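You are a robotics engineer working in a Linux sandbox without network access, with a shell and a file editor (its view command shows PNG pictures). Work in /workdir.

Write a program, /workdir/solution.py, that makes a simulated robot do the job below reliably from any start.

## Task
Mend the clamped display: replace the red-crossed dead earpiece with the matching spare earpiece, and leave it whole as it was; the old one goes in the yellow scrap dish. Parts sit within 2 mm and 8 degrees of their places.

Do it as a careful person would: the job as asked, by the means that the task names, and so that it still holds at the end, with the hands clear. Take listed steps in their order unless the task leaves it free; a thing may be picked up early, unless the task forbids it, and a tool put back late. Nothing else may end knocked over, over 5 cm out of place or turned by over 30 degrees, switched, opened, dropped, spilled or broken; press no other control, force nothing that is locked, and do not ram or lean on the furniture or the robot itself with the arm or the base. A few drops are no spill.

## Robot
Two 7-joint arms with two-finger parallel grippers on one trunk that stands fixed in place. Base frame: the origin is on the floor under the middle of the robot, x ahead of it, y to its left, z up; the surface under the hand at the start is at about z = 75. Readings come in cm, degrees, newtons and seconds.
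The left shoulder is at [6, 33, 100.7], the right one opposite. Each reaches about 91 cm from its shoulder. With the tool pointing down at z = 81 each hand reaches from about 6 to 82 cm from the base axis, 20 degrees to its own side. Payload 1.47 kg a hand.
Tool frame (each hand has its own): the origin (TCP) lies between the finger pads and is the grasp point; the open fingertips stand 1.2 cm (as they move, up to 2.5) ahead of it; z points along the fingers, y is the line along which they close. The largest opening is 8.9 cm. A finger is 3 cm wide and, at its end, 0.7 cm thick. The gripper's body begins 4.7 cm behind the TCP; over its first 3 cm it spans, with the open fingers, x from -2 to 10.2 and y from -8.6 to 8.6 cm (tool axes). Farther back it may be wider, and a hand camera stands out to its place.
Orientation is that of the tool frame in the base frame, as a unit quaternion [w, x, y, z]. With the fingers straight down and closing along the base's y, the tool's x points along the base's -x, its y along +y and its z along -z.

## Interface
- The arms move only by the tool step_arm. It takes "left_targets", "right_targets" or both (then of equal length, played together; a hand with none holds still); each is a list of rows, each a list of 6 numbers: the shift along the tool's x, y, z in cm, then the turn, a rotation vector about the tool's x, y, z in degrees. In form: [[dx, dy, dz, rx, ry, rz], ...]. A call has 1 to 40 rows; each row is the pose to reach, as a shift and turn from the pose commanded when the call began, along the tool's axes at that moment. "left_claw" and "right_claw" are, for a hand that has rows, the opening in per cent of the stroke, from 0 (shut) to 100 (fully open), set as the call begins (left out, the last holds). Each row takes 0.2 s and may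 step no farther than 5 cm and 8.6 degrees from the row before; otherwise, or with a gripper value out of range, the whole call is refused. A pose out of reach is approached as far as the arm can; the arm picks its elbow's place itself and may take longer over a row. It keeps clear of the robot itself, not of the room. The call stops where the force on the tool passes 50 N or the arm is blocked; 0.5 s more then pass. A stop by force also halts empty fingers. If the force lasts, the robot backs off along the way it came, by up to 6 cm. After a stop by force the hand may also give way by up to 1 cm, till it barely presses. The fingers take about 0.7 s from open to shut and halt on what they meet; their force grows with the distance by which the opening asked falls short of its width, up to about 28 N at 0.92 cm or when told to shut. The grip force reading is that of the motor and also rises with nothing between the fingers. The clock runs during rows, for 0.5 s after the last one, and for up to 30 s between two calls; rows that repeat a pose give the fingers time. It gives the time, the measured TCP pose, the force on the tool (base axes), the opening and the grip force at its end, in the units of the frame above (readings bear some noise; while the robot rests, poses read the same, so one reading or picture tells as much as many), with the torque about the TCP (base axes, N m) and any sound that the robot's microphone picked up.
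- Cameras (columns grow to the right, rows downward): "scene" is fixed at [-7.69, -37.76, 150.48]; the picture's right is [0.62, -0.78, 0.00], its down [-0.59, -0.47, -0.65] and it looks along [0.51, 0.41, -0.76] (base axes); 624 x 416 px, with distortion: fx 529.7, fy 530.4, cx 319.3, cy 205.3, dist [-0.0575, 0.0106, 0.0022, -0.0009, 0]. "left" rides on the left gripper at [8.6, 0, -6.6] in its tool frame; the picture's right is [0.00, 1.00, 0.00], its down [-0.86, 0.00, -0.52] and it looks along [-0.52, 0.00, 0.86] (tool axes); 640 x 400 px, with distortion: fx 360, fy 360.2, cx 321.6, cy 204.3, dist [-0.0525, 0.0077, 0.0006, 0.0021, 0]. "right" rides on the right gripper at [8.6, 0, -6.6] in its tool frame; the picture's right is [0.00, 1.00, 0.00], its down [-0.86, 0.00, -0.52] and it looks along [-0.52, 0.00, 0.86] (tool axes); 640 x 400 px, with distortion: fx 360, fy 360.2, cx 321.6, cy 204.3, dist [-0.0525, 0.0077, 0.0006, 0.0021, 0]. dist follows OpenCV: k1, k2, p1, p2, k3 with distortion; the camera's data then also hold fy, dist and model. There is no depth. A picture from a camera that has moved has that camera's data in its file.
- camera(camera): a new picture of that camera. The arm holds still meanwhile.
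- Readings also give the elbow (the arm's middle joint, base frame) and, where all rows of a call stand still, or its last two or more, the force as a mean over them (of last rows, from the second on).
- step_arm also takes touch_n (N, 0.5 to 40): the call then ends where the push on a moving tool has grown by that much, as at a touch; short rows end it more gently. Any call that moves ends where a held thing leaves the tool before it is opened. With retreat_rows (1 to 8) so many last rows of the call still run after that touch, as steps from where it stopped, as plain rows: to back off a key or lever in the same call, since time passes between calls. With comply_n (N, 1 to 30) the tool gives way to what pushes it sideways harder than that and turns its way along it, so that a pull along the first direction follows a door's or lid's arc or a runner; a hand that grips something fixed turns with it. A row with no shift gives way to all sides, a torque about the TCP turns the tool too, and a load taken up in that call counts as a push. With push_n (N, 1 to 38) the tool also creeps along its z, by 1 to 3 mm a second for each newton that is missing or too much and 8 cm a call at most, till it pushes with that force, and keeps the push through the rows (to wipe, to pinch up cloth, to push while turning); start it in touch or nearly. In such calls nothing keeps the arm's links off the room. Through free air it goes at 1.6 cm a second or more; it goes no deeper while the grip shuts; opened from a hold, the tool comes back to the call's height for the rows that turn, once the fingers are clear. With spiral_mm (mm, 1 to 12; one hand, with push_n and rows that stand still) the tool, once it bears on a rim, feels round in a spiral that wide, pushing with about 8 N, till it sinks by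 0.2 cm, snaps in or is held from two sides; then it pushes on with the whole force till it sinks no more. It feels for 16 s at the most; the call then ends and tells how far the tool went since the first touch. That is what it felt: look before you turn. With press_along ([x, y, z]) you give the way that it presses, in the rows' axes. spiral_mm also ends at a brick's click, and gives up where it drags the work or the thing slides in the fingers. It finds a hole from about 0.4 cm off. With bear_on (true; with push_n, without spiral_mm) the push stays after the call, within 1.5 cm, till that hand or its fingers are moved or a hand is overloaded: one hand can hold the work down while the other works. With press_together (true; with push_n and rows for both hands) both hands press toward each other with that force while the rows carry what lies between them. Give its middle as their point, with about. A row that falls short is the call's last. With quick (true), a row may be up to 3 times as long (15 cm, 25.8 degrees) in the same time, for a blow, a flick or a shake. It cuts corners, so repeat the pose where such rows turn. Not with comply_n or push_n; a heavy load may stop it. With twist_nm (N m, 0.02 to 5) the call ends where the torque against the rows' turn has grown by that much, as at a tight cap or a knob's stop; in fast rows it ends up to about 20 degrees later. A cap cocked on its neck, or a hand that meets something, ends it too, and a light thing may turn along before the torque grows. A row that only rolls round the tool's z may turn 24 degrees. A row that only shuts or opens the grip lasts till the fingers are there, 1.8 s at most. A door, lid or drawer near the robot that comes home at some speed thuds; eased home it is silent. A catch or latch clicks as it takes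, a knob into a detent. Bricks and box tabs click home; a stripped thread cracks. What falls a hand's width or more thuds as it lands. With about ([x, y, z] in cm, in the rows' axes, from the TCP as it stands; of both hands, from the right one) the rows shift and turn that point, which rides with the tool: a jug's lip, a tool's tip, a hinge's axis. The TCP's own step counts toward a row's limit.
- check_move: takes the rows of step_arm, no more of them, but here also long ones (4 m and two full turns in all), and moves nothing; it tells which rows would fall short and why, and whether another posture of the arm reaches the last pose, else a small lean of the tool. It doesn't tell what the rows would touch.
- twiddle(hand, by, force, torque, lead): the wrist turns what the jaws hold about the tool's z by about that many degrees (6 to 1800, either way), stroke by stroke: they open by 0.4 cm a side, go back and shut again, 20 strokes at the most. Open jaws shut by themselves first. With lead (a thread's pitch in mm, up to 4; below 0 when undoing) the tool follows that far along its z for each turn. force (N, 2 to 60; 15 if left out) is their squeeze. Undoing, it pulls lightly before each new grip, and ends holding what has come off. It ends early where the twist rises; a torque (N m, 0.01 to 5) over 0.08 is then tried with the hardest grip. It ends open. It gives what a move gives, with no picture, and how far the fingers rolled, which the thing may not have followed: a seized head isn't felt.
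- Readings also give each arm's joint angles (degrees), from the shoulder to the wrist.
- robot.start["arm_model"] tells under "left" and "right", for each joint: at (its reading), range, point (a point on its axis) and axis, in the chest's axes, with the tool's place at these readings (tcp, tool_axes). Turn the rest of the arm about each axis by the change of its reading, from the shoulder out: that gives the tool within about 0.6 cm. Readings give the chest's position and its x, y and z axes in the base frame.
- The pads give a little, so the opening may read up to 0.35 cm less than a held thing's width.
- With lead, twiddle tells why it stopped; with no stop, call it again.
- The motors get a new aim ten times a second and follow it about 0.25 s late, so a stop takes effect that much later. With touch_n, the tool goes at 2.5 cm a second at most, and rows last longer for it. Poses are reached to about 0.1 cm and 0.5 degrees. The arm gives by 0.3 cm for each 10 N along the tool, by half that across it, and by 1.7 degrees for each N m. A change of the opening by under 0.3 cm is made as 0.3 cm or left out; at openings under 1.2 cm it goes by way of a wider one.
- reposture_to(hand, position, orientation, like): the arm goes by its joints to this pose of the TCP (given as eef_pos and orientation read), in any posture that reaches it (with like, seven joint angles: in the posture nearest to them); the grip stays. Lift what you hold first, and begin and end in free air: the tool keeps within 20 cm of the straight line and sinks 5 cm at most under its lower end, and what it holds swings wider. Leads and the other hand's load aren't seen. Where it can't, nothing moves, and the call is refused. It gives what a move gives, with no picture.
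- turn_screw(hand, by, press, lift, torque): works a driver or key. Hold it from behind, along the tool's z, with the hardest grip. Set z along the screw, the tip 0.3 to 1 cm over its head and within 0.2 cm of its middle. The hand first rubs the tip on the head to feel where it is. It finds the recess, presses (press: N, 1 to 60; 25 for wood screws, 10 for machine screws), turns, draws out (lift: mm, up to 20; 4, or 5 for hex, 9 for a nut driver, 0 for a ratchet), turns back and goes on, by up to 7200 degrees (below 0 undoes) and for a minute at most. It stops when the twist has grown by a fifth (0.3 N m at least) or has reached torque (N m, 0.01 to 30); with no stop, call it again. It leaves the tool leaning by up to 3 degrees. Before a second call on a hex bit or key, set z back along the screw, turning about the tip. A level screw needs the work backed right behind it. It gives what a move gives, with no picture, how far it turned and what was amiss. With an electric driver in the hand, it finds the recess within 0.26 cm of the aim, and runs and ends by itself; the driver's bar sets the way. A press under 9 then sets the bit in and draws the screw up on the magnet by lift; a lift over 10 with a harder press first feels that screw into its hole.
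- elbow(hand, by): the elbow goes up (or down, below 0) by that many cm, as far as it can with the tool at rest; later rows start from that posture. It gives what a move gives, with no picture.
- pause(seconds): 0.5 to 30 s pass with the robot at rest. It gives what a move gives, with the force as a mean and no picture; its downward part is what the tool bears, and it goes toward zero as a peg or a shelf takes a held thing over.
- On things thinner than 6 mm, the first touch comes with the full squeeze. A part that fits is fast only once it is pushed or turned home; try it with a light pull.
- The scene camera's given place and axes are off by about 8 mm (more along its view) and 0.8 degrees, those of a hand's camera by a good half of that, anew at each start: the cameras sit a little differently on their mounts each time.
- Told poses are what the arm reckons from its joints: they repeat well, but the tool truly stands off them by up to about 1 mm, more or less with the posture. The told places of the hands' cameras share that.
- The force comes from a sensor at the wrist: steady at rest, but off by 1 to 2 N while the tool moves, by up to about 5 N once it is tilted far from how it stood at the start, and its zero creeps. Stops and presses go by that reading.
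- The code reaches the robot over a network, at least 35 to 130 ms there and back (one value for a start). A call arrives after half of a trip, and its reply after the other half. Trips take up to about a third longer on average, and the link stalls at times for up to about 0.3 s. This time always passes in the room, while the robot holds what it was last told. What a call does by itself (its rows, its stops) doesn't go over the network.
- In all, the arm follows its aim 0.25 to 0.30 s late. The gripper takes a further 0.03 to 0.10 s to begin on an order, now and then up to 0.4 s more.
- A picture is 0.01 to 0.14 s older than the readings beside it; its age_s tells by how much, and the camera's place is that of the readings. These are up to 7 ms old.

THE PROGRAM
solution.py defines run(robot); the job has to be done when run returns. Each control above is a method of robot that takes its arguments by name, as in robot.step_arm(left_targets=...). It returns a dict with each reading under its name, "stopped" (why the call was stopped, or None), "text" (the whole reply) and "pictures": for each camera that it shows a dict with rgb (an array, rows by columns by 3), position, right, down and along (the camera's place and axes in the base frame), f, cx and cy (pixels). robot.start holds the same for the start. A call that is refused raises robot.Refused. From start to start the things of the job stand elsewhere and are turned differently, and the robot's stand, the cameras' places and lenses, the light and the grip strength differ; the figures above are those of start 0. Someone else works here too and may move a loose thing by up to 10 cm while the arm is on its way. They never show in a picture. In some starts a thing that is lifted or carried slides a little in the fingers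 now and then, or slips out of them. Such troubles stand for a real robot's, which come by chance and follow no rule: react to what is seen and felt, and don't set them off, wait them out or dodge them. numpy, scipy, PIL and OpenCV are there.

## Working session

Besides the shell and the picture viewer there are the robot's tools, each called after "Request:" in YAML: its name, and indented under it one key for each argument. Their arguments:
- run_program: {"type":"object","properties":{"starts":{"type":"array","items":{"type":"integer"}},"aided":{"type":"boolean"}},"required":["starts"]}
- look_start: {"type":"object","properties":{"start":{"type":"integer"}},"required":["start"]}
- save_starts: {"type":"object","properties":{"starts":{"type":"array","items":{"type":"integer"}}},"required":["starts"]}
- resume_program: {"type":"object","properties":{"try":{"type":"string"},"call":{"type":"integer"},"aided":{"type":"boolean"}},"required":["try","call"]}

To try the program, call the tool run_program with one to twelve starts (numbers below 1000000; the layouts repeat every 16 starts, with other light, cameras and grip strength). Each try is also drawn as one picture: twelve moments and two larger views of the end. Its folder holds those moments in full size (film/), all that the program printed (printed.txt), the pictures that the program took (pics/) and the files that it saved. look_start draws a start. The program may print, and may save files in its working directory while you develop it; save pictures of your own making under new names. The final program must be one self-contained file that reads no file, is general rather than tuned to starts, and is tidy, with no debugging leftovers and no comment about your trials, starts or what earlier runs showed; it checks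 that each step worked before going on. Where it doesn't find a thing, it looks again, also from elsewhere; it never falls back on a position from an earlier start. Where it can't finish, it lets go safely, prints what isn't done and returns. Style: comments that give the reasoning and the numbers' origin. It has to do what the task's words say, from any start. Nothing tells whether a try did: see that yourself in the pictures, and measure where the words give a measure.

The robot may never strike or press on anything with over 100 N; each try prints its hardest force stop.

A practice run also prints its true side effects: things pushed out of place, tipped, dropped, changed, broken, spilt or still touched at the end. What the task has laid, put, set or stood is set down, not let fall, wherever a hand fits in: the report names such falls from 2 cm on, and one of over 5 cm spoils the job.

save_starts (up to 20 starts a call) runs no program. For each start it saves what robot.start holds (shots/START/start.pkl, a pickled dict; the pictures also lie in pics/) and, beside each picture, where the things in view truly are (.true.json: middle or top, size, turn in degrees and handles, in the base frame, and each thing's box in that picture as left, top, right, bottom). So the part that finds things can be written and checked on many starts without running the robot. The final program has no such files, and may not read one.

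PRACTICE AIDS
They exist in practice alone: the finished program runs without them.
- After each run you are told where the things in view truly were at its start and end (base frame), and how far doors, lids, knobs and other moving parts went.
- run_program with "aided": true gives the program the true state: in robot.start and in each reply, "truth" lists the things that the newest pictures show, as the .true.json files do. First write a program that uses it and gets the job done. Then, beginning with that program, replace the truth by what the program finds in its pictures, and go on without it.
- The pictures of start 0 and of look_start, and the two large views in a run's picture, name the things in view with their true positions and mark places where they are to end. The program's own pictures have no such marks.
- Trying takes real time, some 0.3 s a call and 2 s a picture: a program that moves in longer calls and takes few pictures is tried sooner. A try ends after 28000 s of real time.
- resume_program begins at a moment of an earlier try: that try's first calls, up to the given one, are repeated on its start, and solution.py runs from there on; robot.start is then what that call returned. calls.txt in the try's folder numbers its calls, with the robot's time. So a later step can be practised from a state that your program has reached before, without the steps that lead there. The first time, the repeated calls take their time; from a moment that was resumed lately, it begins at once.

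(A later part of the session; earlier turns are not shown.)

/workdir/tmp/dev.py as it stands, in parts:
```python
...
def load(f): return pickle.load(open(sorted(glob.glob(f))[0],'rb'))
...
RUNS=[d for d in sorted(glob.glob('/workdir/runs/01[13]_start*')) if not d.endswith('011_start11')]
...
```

```bash
cd /workdir; ls; ls runs tmp src; cat src/core.py
```

```text
pics
runs
shots
solution.py
src
start0
tmp
runs:
002_start0
003_start0
004_start0
005_start0
006_start0
007_start0
008_start0
009_start5
010_start1
010_start11
010_start2
010_start5
011_start1
011_start11
011_start2
011_start5
012_start11
013_start10
013_start11
013_start12
013_start13
013_start14
013_start15
013_start3
013_start4
013_start6
013_start7
013_start8
013_start9
014_start13
015_start13

src:
core.py

tmp:
a.png
aided1.py
aidlib.py
b.png
crop.py
dev.py
dpose.pkl
e0.npy
e1.npy
fitfing.py
fitfing2.py
fitjig.py
geo.py
le0.png
le1.png
lib.py
mont.py
mount0.pkl
mounts.pkl
ri0.png
ri1.png
sc0.png
sc1.png
sum.py
t1.py
t2.py
t3.py
import cv2
import numpy as np
from scipy.spatial.transform import Rotation

DOWN = np.diag([-1.0, 1.0, -1.0])
LIGHT = np.array([1.0, 1.0, 1.0]) / 3
WARM = np.array([0.5, 0.0, -0.5])
EITHER = np.zeros(3)


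def turn(rotvec):
    return Rotation.from_rotvec(rotvec, degrees=True).as_matrix()


class Pose:
    """A rigid frame: where its origin is, and its axes as columns."""

    def __init__(self, p=(0, 0, 0), R=np.eye(3)):
        self.p, self.R = np.array(p, float), np.array(R, float)

    @staticmethod
    def level(p, yaw=0.0):
        return Pose(p, turn([0, 0, yaw]))

    def __mul__(self, other):
        return Pose(self(other.p), self.R @ other.R)

    def __call__(self, points):
        return np.asarray(points, float) @ self.R.T + self.p

    @property
    def inverse(self):
        return Pose(-self.R.T @ self.p, self.R.T)

    @property
    def yaw(self):
        return np.degrees(np.arctan2(self.R[1, 0], self.R[0, 0]))

    @property
    def tilt(self):
        return np.degrees(np.arccos(np.clip(self.R[2, 2], -1, 1)))


class View:
    """A picture with the pose of its camera (x right, y down, z along the view)."""

    def __init__(self, picture, pose=None):
        self.rgb = cv2.GaussianBlur(picture["rgb"].astype(np.float32), (0, 0), 0.7)
        self.pose = pose or Pose(picture["position"], np.c_[picture["right"], picture["down"], picture["along"]])
        self.focal = np.array([picture["f"], picture.get("fy", picture["f"])])
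        self.centre = np.array([picture["cx"], picture["cy"]])
        self.dist = picture.get("dist", np.zeros(5))

    def project(self, points):
        c = (points - self.pose.p) @ self.pose.R
        depth = np.maximum(c[..., 2], 1e-3)
        x, y = c[..., 0] / depth, c[..., 1] / depth
        k1, k2, p1, p2, k3 = self.dist
        r2 = np.minimum(x * x + y * y, 2.0)
        s = 1 + r2 * (k1 + r2 * (k2 + r2 * k3))
        bent = [x * s + 2 * p1 * x * y + p2 * (r2 + 2 * x * x), y * s + 2 * p2 * x * y + p1 * (r2 + 2 * y * y)]
        return np.stack(bent, -1) * self.focal + self.centre

    def shows(self, uv, margin=3):
        return ((uv > margin) & (uv < np.array(self.rgb.shape[1::-1]) - 1 - margin)).all(-1)

    def colour(self, uv):
        uv = np.clip(uv, -9, 999).astype(np.float32)
        return cv2.remap(self.rgb, uv, None, cv2.INTER_CUBIC, borderMode=cv2.BORDER_REPLICATE)


def line(a, b, contrast, count=6, trim=0.1):
    """Edge samples as rows (point, direction, contrast); the contrast is higher on the left of a -> b."""
    a, b = np.array(a, float), np.array(b, float)
    length = np.linalg.norm(b - a)
    along = (b - a) / length
    return np.array([np.r_[a + s * along, along, contrast] for s in np.linspace(trim, length - trim, count)])


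def box(x0, x1, y0, y1, z, contrast, spacing=0.25, sides="rfln", trim=0.1):
    corners = {"r": ((x0, y0), (x1, y0)), "f": ((x1, y0), (x1, y1)), "l": ((x1, y1), (x0, y1)), "n": ((x0, y1), (x0, y0))}
    return np.vstack([line((*a, z), (*b, z), contrast, max(2, round(np.hypot(a[0] - b[0], a[1] - b[1]) / spacing)), trim)
                      for a, b in (corners[side] for side in sides)])


def disc(x, y, z, radius, contrast, count=8):
    a = np.arange(count) * 2 * np.pi / count
    return np.array([np.r_[x + radius * c, y + radius * s, z, -s, c, 0, contrast] for c, s in zip(np.cos(a), np.sin(a))])


def find_edges(view, edges, pose, reach):
    """For each edge sample, the strongest fitting step within reach pixels across it."""
    uv = view.project(pose(edges[:, :3]))
    along = view.project(pose(edges[:, :3] + 0.01 * edges[:, 3:6])) - uv
    along /= np.linalg.norm(along, axis=1, keepdims=True) + 1e-9
    across = np.c_[along[:, 1], -along[:, 0]]
    offsets = np.arange(-reach - 1, reach + 1.01, 0.5)
    profile = sum(view.colour((uv + k * along)[:, None] + offsets[:, None] * across[:, None]) for k in (-1, 0, 1)) / 3
    step = profile[:, 2:] - profile[:, :-2]
    signed = edges[:, 6:].any(1)[:, None]
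    step = np.where(signed, np.einsum("nsc,nc->ns", step, edges[:, 6:]), np.linalg.norm(step, axis=2) / 3 ** 0.5)
    best = step[:, 1:-1].argmax(1) + 1
    a, b, c = (step[np.arange(len(best)), best + k] for k in (-1, 0, 1))
    offset = offsets[best + 1] + 0.5 * np.clip(0.5 * (a - c) / np.minimum(a - 2 * b + c, -1e-6), -1, 1)
    found = (b > 2) & (b >= a) & (b >= c) & view.shows(uv)
    return uv + offset[:, None] * across, across, found


def fit(sights, guess, doubt, reaches=(6, 4, 3, 2, 2)):
    """Pose that lays the edges onto the pictures; sights is a list of (view, edges).

    doubt holds how far the guess may be off: x, y, z in cm, then degrees about them.
    Also returns, per edge sample, whether it lies on an edge of the picture.
    """
    def moved(d):
        return Pose(guess.p + d[:3], turn(d[3:]) @ guess.R)

    def misses(d):
        pose = moved(d)
        return np.concatenate([((view.project(pose(edges[:, :3])) - uv) * across).sum(1)
                               for (view, edges), (uv, across, _) in zip(sights, matches)])

    d, stiffness = np.zeros(6), 1 / np.array(doubt, float) ** 2
    for reach in reaches:
        matches = [find_edges(view, edges, moved(d), reach) for view, edges in sights]
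        found = np.concatenate([m[2] for m in matches])
        J = np.stack([misses(d + 1e-4 * e) - misses(d) for e in np.eye(6)], 1) / 1e-4
        for _ in range(4):
            miss = misses(d)
            weight = found / (1 + (miss / max(0.5, reach / 4)) ** 2) / 0.5 ** 2
            d = d - np.linalg.solve(J.T @ (J * weight[:, None]) + np.diag(stiffness), J.T @ (weight * miss) + stiffness * d)
    return moved(d), found & (abs(misses(d)) < 1)
```

```bash
cd /workdir; cat tmp/dev.py; echo ------; cat tmp/aided1.py
```

```text
import sys,pickle,glob,os
sys.path.insert(0,'/workdir/src')
from core import *
np.set_printoptions(precision=3,suppress=True,linewidth=170)
def load(f): return pickle.load(open(sorted(glob.glob(f))[0],'rb'))
MOUNT=Pose((8.6,0,-6.6),np.c_[[0,1,0],[-.856,0,-.517],[-.517,0,.856]])
MOUNT.R=Rotation.from_matrix(MOUNT.R).as_matrix()
def finger_edges(w):
    z=np.interp(w,[0,1.27,2.0,2.68,3.59,5.28,8.89],[2.02,2.11,2.11,2.10,2.04,1.83,.83])+.085;o=w/2+.70;x=1.6
    return np.vstack([line((x,o,z),(x,o-.45,z),-LIGHT,5),line((x,-o+.45,z),(x,-o,z),-LIGHT,5),line((x,o,z-1.3),(x,o,z),-LIGHT,8),line((x,-o,z),(x,-o,z-1.3),-LIGHT,8)])
def calibrate(Ps):
    S=[(View(P,MOUNT),finger_edges(P['w'])) for P in Ps]
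    best=None
    for dx in np.arange(-1.2,1.21,.4):
        for dy in np.arange(-1.2,1.21,.4):
            pose,ok=fit(S,Pose(MOUNT.R@[dy,dx,0]),[.6,.6,.6,.4,.4,.4],(12,8,4,2))
            if best is None or ok.mean()>best[1].mean(): best=pose,ok
    pose,ok=fit(S,best[0],[.6,.6,.6,.4,.4,.4],(3,2,2))
    return pose.inverse*MOUNT,ok.mean()
CLAMP=np.vstack([box(-2.21,3.41,-11.55,-3.11,.035,LIGHT,.3),box(-3.77,4.945,-13.7,2.64,-.37,-WARM,.6,'rl',.4),
  line((4.945,-3.5,-.37),(4.945,2.64,-.37),-WARM,8,.4),line((-3.77,2.64,-.37),(-3.77,-3.5,-.37),-WARM,8,.4),box(-3.73,-2.83,-10.02,-4.03,.1,WARM,.5,'f',.2)])
def bpos(P): return np.r_[np.round(np.array(P['truth']['cleaner lid']['centre'][:2])-[20.1,-5.5],1),76.73]
def draw(view,edges,pose,ok=None,sc=2):
    im=cv2.resize((255*(np.clip(view.rgb[:,:,::-1],0,255)/255.)**0.7).astype(np.uint8),None,fx=sc,fy=sc,interpolation=cv2.INTER_CUBIC)
    uv=view.project(pose(edges[:,:3]))
    for i,a in enumerate(uv):
        if abs(a).max()<2000: cv2.circle(im,tuple(np.round((a+.5)*sc-.5).astype(int)),1,(0,255,0) if ok is None or ok[i] else (0,0,255),-1)
    return im
def ortho(view,pose,x0,x1,y0,y1,z,res):
    X,Y=np.meshgrid(np.arange(x0,x1,res),np.arange(y0,y1,res),indexing='ij')
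    return view.colour(view.project(pose(np.stack([X,Y,X*0+z],-1))))
def gam(im,g=.6): return (255*(np.clip(im[:,:,::-1],0,255)/255.)**g).astype(np.uint8)
RUNS=[d for d in sorted(glob.glob('/workdir/runs/01[13]_start*')) if not d.endswith('011_start11')]
M=pickle.load(open('/workdir/tmp/mounts.pkl','rb'))
def getview(d,n):
    P=load(d+f'/*{n}.pkl');return P,View(P,Pose(P['tcp'],P['R'])*M[d])
def clampfit(P,v): return fit([(v,CLAMP)],Pose(bpos(P)),[.3,.3,.3,.6,.6,.6],(9,6,4,3,2))[0]
def grid(im,x0,y0,res,step=.5):
    im=im.copy()
    for k in np.arange(-10,10,step):
        i=int(round((k-x0)/res));j=int(round((k-y0)/res))
        if 0<=i<im.shape[0]: im[i,::6]=(0,255,0);cv2.putText(im,'%g'%k,(0,i),0,.35,(0,255,255),1)
        if 0<=j<im.shape[1]: im[::6,j]=(0,255,0);cv2.putText(im,'%g'%k,(j,10),0,.35,(0,255,255),1)
    return im
------
import numpy as np, cv2, pickle
from scipy.spatial.transform import Rotation as Rot
DOWN=np.diag([-1.,1.,-1.])
def Rz(a): return Rot.from_euler('z',a,degrees=True).as_matrix()
def q2R(q): return Rot.from_quat([q[1],q[2],q[3],q[0]]).as_matrix()
KEY={'bracket':'earpiece bracket','camera':'selfie camera','dead':'red-crossed dead earpiece','spare':'matching spare earpiece'}
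OFF={'bracket':(0,0),'camera':(-1.7,0),'dead':(-.54,1.0),'spare':(-.54,1.0)}
OPEN={'bracket':30,'camera':20,'dead':22,'spare':22};SHUT={'bracket':15,'camera':4,'dead':6,'spare':6}
SEAT={'bracket':0,'camera':-2.5,'dead':.65,'spare':.65}
T={}
LOG=open('log.txt','w')
import builtins
def print(*a): builtins.print(*a,file=LOG,flush=True)
def note(r,tag):
    out=[]
    for t in r.get('truth') or []:
        n=t['name']
        if n=='logic board':continue
        if n in T and 'centre' in t and 'centre' in T[n] and 'yaw' in t:
            if np.abs(np.array(t['centre'])-T[n]['centre']).max()>.15 or abs(t['yaw']-T[n]['yaw'])>2 or abs(t['tilt']-T[n]['tilt'])>2:
                out.append(f"{n[:12]} {t['centre']} y{t['yaw']:.0f} t{t['tilt']}")
        if 'centre' in t: T[n]=t
    return out
class Arm:
    def __init__(s,robot,hand):
        s.robot=robot;s.hand=hand;s.r=robot.start;s.n=0
        s.p,s.R=s.meas()
    def meas(s): return np.array(s.r[s.hand+'_eef_pos'],float),q2R(s.r[s.hand+'_orientation'])
    def go(s,p,R=None,step=3.0,claw=None,hold=0,**kw):
        p=np.array(p,float);R=s.R if R is None else R
        d=s.R.T@(p-s.p);rv=Rot.from_matrix(s.R.T@R).as_rotvec(degrees=True)
        n=int(min(40-hold,max(1,np.ceil(np.linalg.norm(d)/step),np.ceil(np.linalg.norm(rv)/8))))
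        rows=[[float(v) for v in np.r_[d,rv]*(i+1)/n] for i in range(n)]
        rows+=[rows[-1]]*hold
        a={s.hand+'_targets':rows}
        if claw is not None:a[s.hand+'_claw']=claw
        s.r=s.robot.step_arm(**a,**kw)
        mp,mR=s.meas()
        s.p,s.R=p.copy(),R
        if np.linalg.norm(mp-p)[...]>0.3 and not ('touch_n' in kw or 'push_n' in kw): s.p,s.R=mp,mR
        elif s.r['stopped'] or abs(mp[2]-p[2])>.2: s.p[2]=mp[2]
        print(s.r['time_s'],np.round(p,2),'->',np.round(mp-p,2),'F',s.r[s.hand+'_force'],'w',s.r[s.hand+'_grip_width'],s.r[s.hand+'_grip_force'],[l[:17]+l[31:50] if 'changed by' in l else l[:200] for l in s.r['text'].split('\n') if not l.startswith(('left_','right_','time','chest','truth'))],note(s.r,''))
        return s.r
    def pic(s,name):
        r=s.robot.camera(camera=s.hand)
        P=r['pictures'][s.hand];P['tcp'],P['R']=s.meas();P['w']=s.r[s.hand+'_grip_width']
        print('   pic',s.n,name,note(r,''),s.r['right_joint angles'])
        pickle.dump(dict(P,truth=dict(T),seen=[t['name'] for t in r['truth']]),open(f'{s.n:02d}_{name}.pkl','wb'));s.n+=1
def pose(k):
    t=T[KEY[k]];th=(t['yaw']+90+180)%360-180
    return np.r_[np.array(t['centre'][:2])+Rz(th)[:2,:2]@OFF[k],t['foot_top_z'][0]],th
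def run(robot):
    note(robot.start,'')
    L=Arm(robot,'left');A=Arm(robot,'right')
    L.go([35,33,108],step=4)
    b=np.array(T[KEY['bracket']]['centre'][:2]).round(1)
    def at(x,y,z): return np.array([b[0]+x,b[1]+y,z])
    A.r=robot.reposture_to(hand='right',position=[48,-15,103],orientation=[0,0,1,0],like=[24,1,-2,115,0,64,-158]);A.p,A.R=np.array([48,-15,103.]),DOWN
    print(A.r['time_s'],A.r['right_joint angles'],A.r['right_eef_pos']);A.pic('high')
    A.go(at(-4,-6,97),DOWN,step=4,hold=1);A.pic('over')
    A.go(at(-4,9,90),DOWN,hold=1);A.pic('overpark')
    A.go(at(-5,10,79),DOWN,hold=2,claw=60);A.pic('fing60')
    A.go(at(-5,10,79),DOWN,hold=2,claw=22);A.pic('fing22')
    A.go(at(-5,10,83));A.go(at(5,-1,83),hold=1,claw=100);A.pic('jig')
    def pick(k):
        p,th=pose(k)
        A.go([A.p[0],A.p[1],max(A.p[2],81.5)])
        for i in range(3):
            A.go(np.r_[p[:2]+Rz(th)[:2,:2]@[4,0],81.5],Rz(th)@DOWN,hold=1,claw=60);A.pic(k+'_look')
            q,tq=pose(k)
            if np.linalg.norm(q-p)<.3:break
            p,th=q,tq
        for i in range(3):
            A.go(np.r_[p[:2],81.5],Rz(th)@DOWN,claw=OPEN[k])
            A.go(p+[0,0,3.7],Rz(th)@DOWN,hold=1);A.pic(k+'_hover')
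            q,tq=pose(k)
            if np.linalg.norm(q-p)<.3:break
            A.go([A.p[0],A.p[1],81.5]);p,th=q,tq
        A.go(p+[0,0,2.58 if p[2]<76.5 else 2.66],step=.1,touch_n=2)
        A.go(A.p,claw=SHUT[k],hold=1);A.pic(k+'_grip')
        A.go(A.p+[0,0,1],step=.3);A.go([A.p[0],A.p[1],80.6],hold=1);A.pic(k+'_lift')
        return A.r['right_grip_width']>SHUT[k]*.089+.25
    def place(k,p,th,seat=False):
        A.go(np.r_[p[:2],max(80.6,p[2]+3.5)],Rz(th)@DOWN,step=2)
        if A.r['stopped']: A.pic(k+'_slipped');return False
        A.go(p+[0,0,3.5],hold=1);A.pic(k+'_held')
        if A.r['right_grip_width']<SHUT[k]*.089+.25: return False
        q,tq=pose(k);e=q-A.meas()[0];print('   in hand',e.round(2),round(tq-th,1),T[KEY[k]]['tilt'])
        if seat: A.go(A.p-[e[0],0,0],hold=1)
        A.go(np.r_[A.p[:2],p[2]+2.3],step=.06,touch_n=1.5)
        A.go(A.p,claw=OPEN[k],hold=1)
        A.go(A.p+[0,0,1.3],hold=1);A.pic(k+'_put')
        return True
    def press(k):
        A.go(at(SEAT[k],0,80.7),claw=0,hold=2)
        A.go(at(SEAT[k],0,79.3),step=.06,touch_n=1.5)
        A.go(A.p,hold=7,push_n=20);A.p[2]=A.meas()[0][2]-.7
        A.go(at(SEAT[k],0,81.5))
        A.go(at(SEAT[k]+4,0,81.5),claw=60,hold=1);A.pic(k+'_pressed')
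    def move(k,dest,seat=False):
        for i in range(3):
            if pick(k) and place(k,*dest(),seat): return
            print('RETRY',k);A.go([A.p[0],A.p[1],85],claw=60,hold=1);A.pic(k+'_lost')
        raise SystemExit
    def dish():
        t=T['yellow scrap dish'];th=(t['yaw']+90+90)%180-90
        return np.r_[np.array(t['centre'][:2])+Rz(th)[:2,:2]@[-.54,1.0],75.4],th
    try:
        move('bracket',lambda:(at(-1,6.5,75),0))
        move('camera',lambda:(at(-2.5,11,75),0))
        A.go([A.p[0],A.p[1],84]);p,th=dish();A.go(np.r_[p[:2]+[3,0],88],DOWN,hold=1);A.pic('dish')
        A.go(at(0,0,84))
        move('dead',dish)
        move('spare',lambda:(at(.65,0,76.73),0),True)
        A.go(at(5,0,81.5),claw=60,hold=1);A.pic('spare_seated')
        move('camera',lambda:(at(-2.5,0,76.73),0),True);press('camera')
        move('bracket',lambda:(at(0,0,76.73),0),True);press('bracket')
    except SystemExit: pass
    A.go([A.p[0],A.p[1],A.p[2]+6]);A.go(at(-4,-6,97),DOWN,hold=1);A.pic('end')
```

```bash
cd /workdir; cat solution.py | tail -60; cat tmp/mont.py; cat tmp/crop.py
```

```text
def Rz(a): return Rot.from_euler('z',a,degrees=True).as_matrix()
def q2R(q): return Rot.from_quat([q[1],q[2],q[3],q[0]]).as_matrix()
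KEY={'bracket':'earpiece bracket','camera':'selfie camera','dead':'red-crossed dead earpiece','spare':'matching spare earpiece'}
OFF={'bracket':(0,0),'camera':(-1.7,0),'dead':(-.54,1.0),'spare':(-.54,1.0)}
OPEN={'bracket':30,'camera':20,'dead':22,'spare':22};SHUT={'bracket':15,'camera':4,'dead':6,'spare':6}
SEAT={'bracket':0,'camera':-2.5,'dead':.65,'spare':.65}
T={}
LOG=open('log.txt','w')
import builtins
def print(*a): builtins.print(*a,file=LOG,flush=True)
def note(r,tag):
    out=[]
    for t in r.get('truth') or []:
        n=t['name']
        if n=='logic board':continue
        if n in T and 'centre' in t and 'centre' in T[n] and 'yaw' in t:
            if np.abs(np.array(t['centre'])-T[n]['centre']).max()>.15 or abs(t['yaw']-T[n]['yaw'])>2 or abs(t['tilt']-T[n]['tilt'])>2:
                out.append(f"{n[:12]} {t['centre']} y{t['yaw']:.0f} t{t['tilt']}")
        if 'centre' in t: T[n]=t
    return out
class Arm:
    def __init__(s,robot,hand):
        s.robot=robot;s.hand=hand;s.r=robot.start;s.n=0
        s.p,s.R=s.meas()
    def meas(s): return np.array(s.r[s.hand+'_eef_pos'],float),q2R(s.r[s.hand+'_orientation'])
    def go(s,p,R=None,step=3.0,claw=None,hold=0,**kw):
        p=np.array(p,float);R=s.R if R is None else R
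        d=s.R.T@(p-s.p);rv=Rot.from_matrix(s.R.T@R).as_rotvec(degrees=True)
        n=int(min(40-hold,max(1,np.ceil(np.linalg.norm(d)/step),np.ceil(np.linalg.norm(rv)/8))))
        rows=[[float(v) for v in np.r_[d,rv]*(i+1)/n] for i in range(n)]
        rows+=[rows[-1]]*hold
        a={s.hand+'_targets':rows}
        if claw is not None:a[s.hand+'_claw']=claw
        s.r=s.robot.step_arm(**a,**kw)
        mp,mR=s.meas()
        s.p,s.R=p.copy(),R
        if np.linalg.norm(mp-p)[...]>0.3 and not ('touch_n' in kw or 'push_n' in kw): s.p,s.R=mp,mR
        elif s.r['stopped'] or abs(mp[2]-p[2])>.2: s.p[2]=mp[2]
        print(s.r['time_s'],np.round(p,2),'->',np.round(mp-p,2),'F',s.r[s.hand+'_force'],'w',s.r[s.hand+'_grip_width'],s.r[s.hand+'_grip_force'],[l[:17]+l[31:50] if 'changed by' in l else l[:200] for l in s.r['text'].split('\n') if not l.startswith(('left_','right_','time','chest','truth'))],note(s.r,''))
        return s.r
    def pic(s,name):
        r=s.robot.camera(camera=s.hand)
        P=r['pictures'][s.hand];P['tcp'],P['R']=s.meas();P['w']=s.r[s.hand+'_grip_width']
        print('   pic',s.n,name,note(r,''),s.r['right_joint angles'])
        pickle.dump(dict(P,truth=dict(T),seen=[t['name'] for t in r['truth']]),open(f'{s.n:02d}_{name}.pkl','wb'));s.n+=1
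def pose(k):
    t=T[KEY[k]];th=(t['yaw']+90+180)%360-180
    return np.r_[np.array(t['centre'][:2])+Rz(th)[:2,:2]@OFF[k],t['foot_top_z'][0]],th
def run(robot):
    A=Arm(robot,'right');A.R=DOWN;A.pic('a')
    k='camera' if A.r['right_grip_width']<1 else 'dead'
    def st():
        t=[t for t in A.r['truth'] if t['name']==KEY[k]][0]
        builtins.print(A.r['time_s'],A.r['right_eef_pos'],A.r['right_grip_width'],t['centre'],t['yaw'],t['tilt'],(A.r['stopped'] or '')[:60])
    p=A.p.copy();st()
    A.go(p+[0,0,.45],step=.3);st()
    for d in ([[0,2,0],[0,4,0],[0,6,0],[0,0,0],[0,8,0],[0,0,0],[0,0,1],[0,8,1],[0,0,1],[0,0,2.5],[0,8,2.5],[0,0,2.5]] if k=='camera' else [[0,-2,0],[0,-4,0],[0,-6,0],[0,-8,0],[0,-4,0],[0,-8,0],[0,-8,.8],[0,-4,.8],[0,-8,.8],[0,-1,.8],[0,-9,.8]]):
        A.go(p+[0,0,.45]+d,step=1);st()
        if A.r['stopped']:break
    A.pic('b');st()
import sys,pickle,cv2,numpy as np
# usage: mont.py out cols files...
out=sys.argv[1];cols=int(sys.argv[2]);I=[]
for f in sys.argv[3:]:
    im=pickle.load(open(f,'rb'))['rgb'][:,:,::-1].copy() if f.endswith('pkl') else cv2.imread(f)
    im=cv2.resize(im,(640,400)) if im.shape[:2]!=(400,640) else im
    cv2.putText(im,f.split('/')[-1],(5,15),0,0.5,(0,255,0),1);I.append(im)
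while len(I)%cols:I.append(I[0]*0)
cv2.imwrite(out,np.vstack([np.hstack(I[i:i+cols]) for i in range(0,len(I),cols)]))
import sys,pickle,cv2,numpy as np
# usage: crop.py out cols w h scale file:cx:cy ...
out=sys.argv[1];cols,w,h,sc=map(int,sys.argv[2:6]);I=[]
for a in sys.argv[6:]:
    f,cx,cy=a.split(":");f=sorted(__import__("glob").glob(f))[0];cx=int(cx);cy=int(cy)
    im=pickle.load(open(f,'rb'))['rgb'][:,:,::-1].copy() if f.endswith('pkl') else cv2.imread(f)
    im=cv2.getRectSubPix(im,(w,h),(cx,cy));im=(255*(im/255.)**0.65).astype(np.uint8)
    im=cv2.resize(im,None,fx=sc,fy=sc,interpolation=cv2.INTER_CUBIC)
    cv2.putText(im,f.split('/')[-1],(5,15),0,0.5,(0,255,0),1);I.append(im)
while len(I)%cols:I.append(I[0]*0)
cv2.imwrite(out,np.vstack([np.hstack(I[i:i+cols]) for i in range(0,len(I),cols)]))
```

```bash
cd /workdir; d=runs/013_start7; ls $d | head -60; python3 tmp/mont.py tmp/a.png 3 $d/*_high.pkl $d/*_over.pkl $d/*_overpark.pkl $d/*_jig.pkl $d/05*_bracket_look.pkl $d/*_dish.pkl 2>&1 | tail -1;  python3 tmp/mont.py tmp/a.png 3 $d/*_high.pkl $d/*_over.pkl $d/*_overpark.pkl $d/*_jig.pkl $d/*_spare_look.pkl $d/*_dish.pkl
```

```text
00_high.pkl
01_over.pkl
02_overpark.pkl
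03_fing60.pkl
04_fing22.pkl
05_jig.pkl
06_bracket_look.pkl
07_bracket_hover.pkl
08_bracket_grip.pkl
09_bracket_lift.pkl
10_bracket_held.pkl
11_bracket_put.pkl
12_camera_look.pkl
13_camera_hover.pkl
14_camera_grip.pkl
15_camera_lift.pkl
16_camera_held.pkl
17_camera_put.pkl
18_dish.pkl
19_dead_look.pkl
20_dead_hover.pkl
21_dead_grip.pkl
22_dead_lift.pkl
23_dead_held.pkl
24_dead_put.pkl
25_spare_look.pkl
26_spare_hover.pkl
27_spare_grip.pkl
28_spare_lift.pkl
29_spare_held.pkl
30_spare_put.pkl
31_spare_seated.pkl
32_camera_look.pkl
33_camera_hover.pkl
34_camera_grip.pkl
35_camera_lift.pkl
36_camera_held.pkl
37_camera_put.pkl
38_camera_pressed.pkl
39_bracket_look.pkl
40_bracket_hover.pkl
41_bracket_grip.pkl
42_bracket_lift.pkl
43_bracket_held.pkl
44_bracket_put.pkl
45_bracket_pressed.pkl
46_end.pkl
calls.txt
film
film.png
log.txt
pics
printed.txt
solution.py
FileNotFoundError: [Errno 2] No such file or directory: 'runs/013_start7/05*_bracket_look.pkl'
```

View /workdir/tmp/a.png

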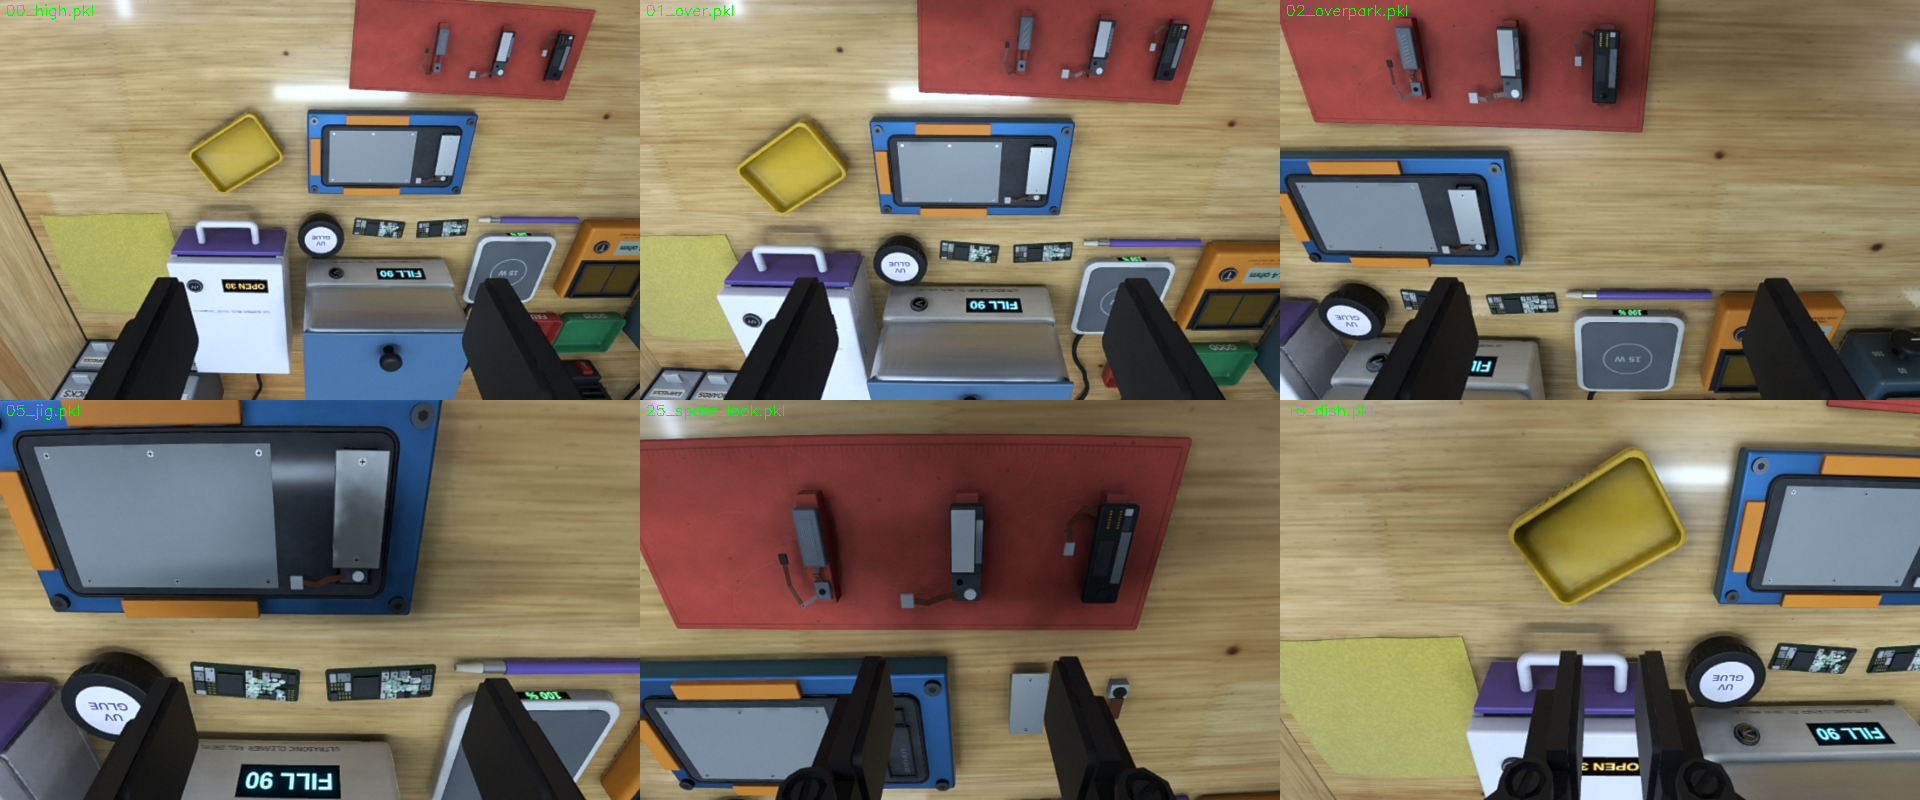

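```bash
cd /workdir; cat > tmp/t1.py <<'E'
import sys;sys.path.insert(0,'/workdir/tmp')
from dev import *
I=[]
for d in RUNS:
    P=load(d+'/*_high.pkl');im=cv2.resize(P['rgb'][:,:,::-1],(480,300));cv2.putText(im,d[-8:],(5,15),0,.5,(0,255,0),1);I.append(im)
while len(I)%4:I.append(I[0]*0)
cv2.imwrite('tmp/a.png',np.vstack([np.hstack(I[i:i+4]) for i in range(0,len(I),4)]))
E
python3 tmp/t1.py
```

```text
Traceback (most recent call last):
  File "/workdir/tmp/t1.py", line 5, in <module>
    P=load(d+'/*_high.pkl');im=cv2.resize(P['rgb'][:,:,::-1],(480,300));cv2.putText(im,d[-8:],(5,15),0,.5,(0,255,0),1);I.append(im)
  File "/workdir/tmp/dev.py", line 5, in load
    def load(f): return pickle.load(open(sorted(glob.glob(f))[0],'rb'))
                                         ~~~~~~~~~~~~~~~~~~~~^^^
IndexError: list index out of range
```

View /workdir/tmp/a.png

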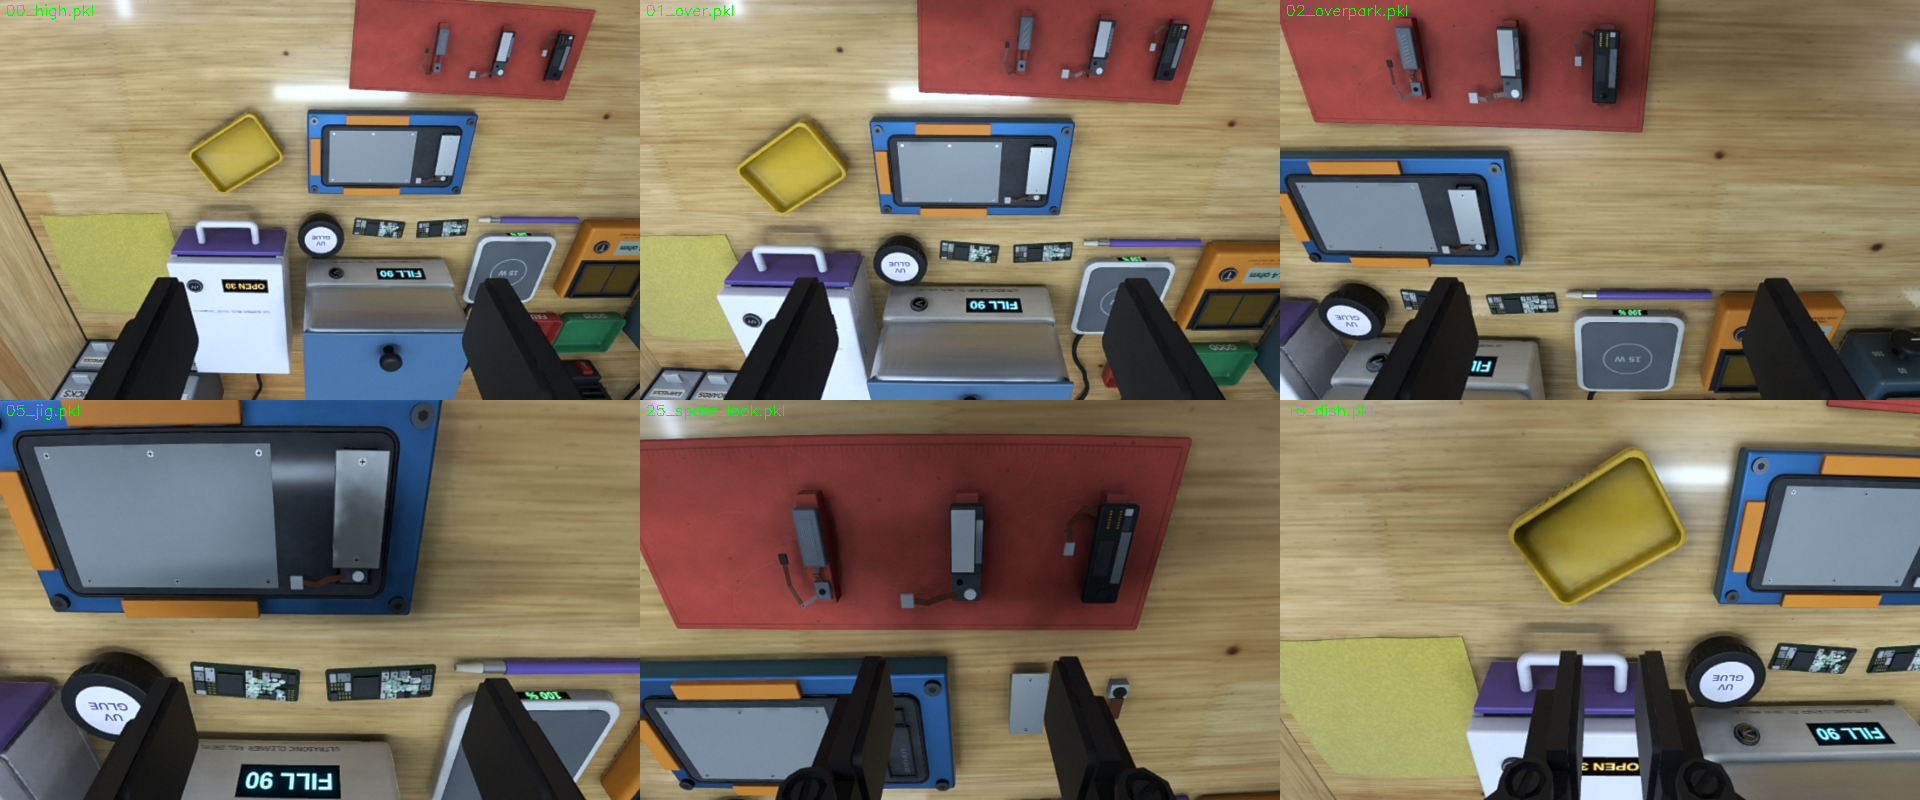

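```bash
cd /workdir; cat > tmp/t1.py <<'E'
import sys;sys.path.insert(0,'/workdir/tmp')
from dev import *
I=[]
for d in RUNS:
    P=load(d+'/00_*.pkl');im=cv2.resize(P['rgb'][:,:,::-1],(480,300));cv2.putText(im,d[-8:],(5,15),0,.5,(0,255,0),1);I.append(im)
while len(I)%4:I.append(I[0]*0)
cv2.imwrite('tmp/a.png',np.vstack([np.hstack(I[i:i+4]) for i in range(0,len(I),4)]))
E
python3 tmp/t1.py
```

```text
(no output)
```

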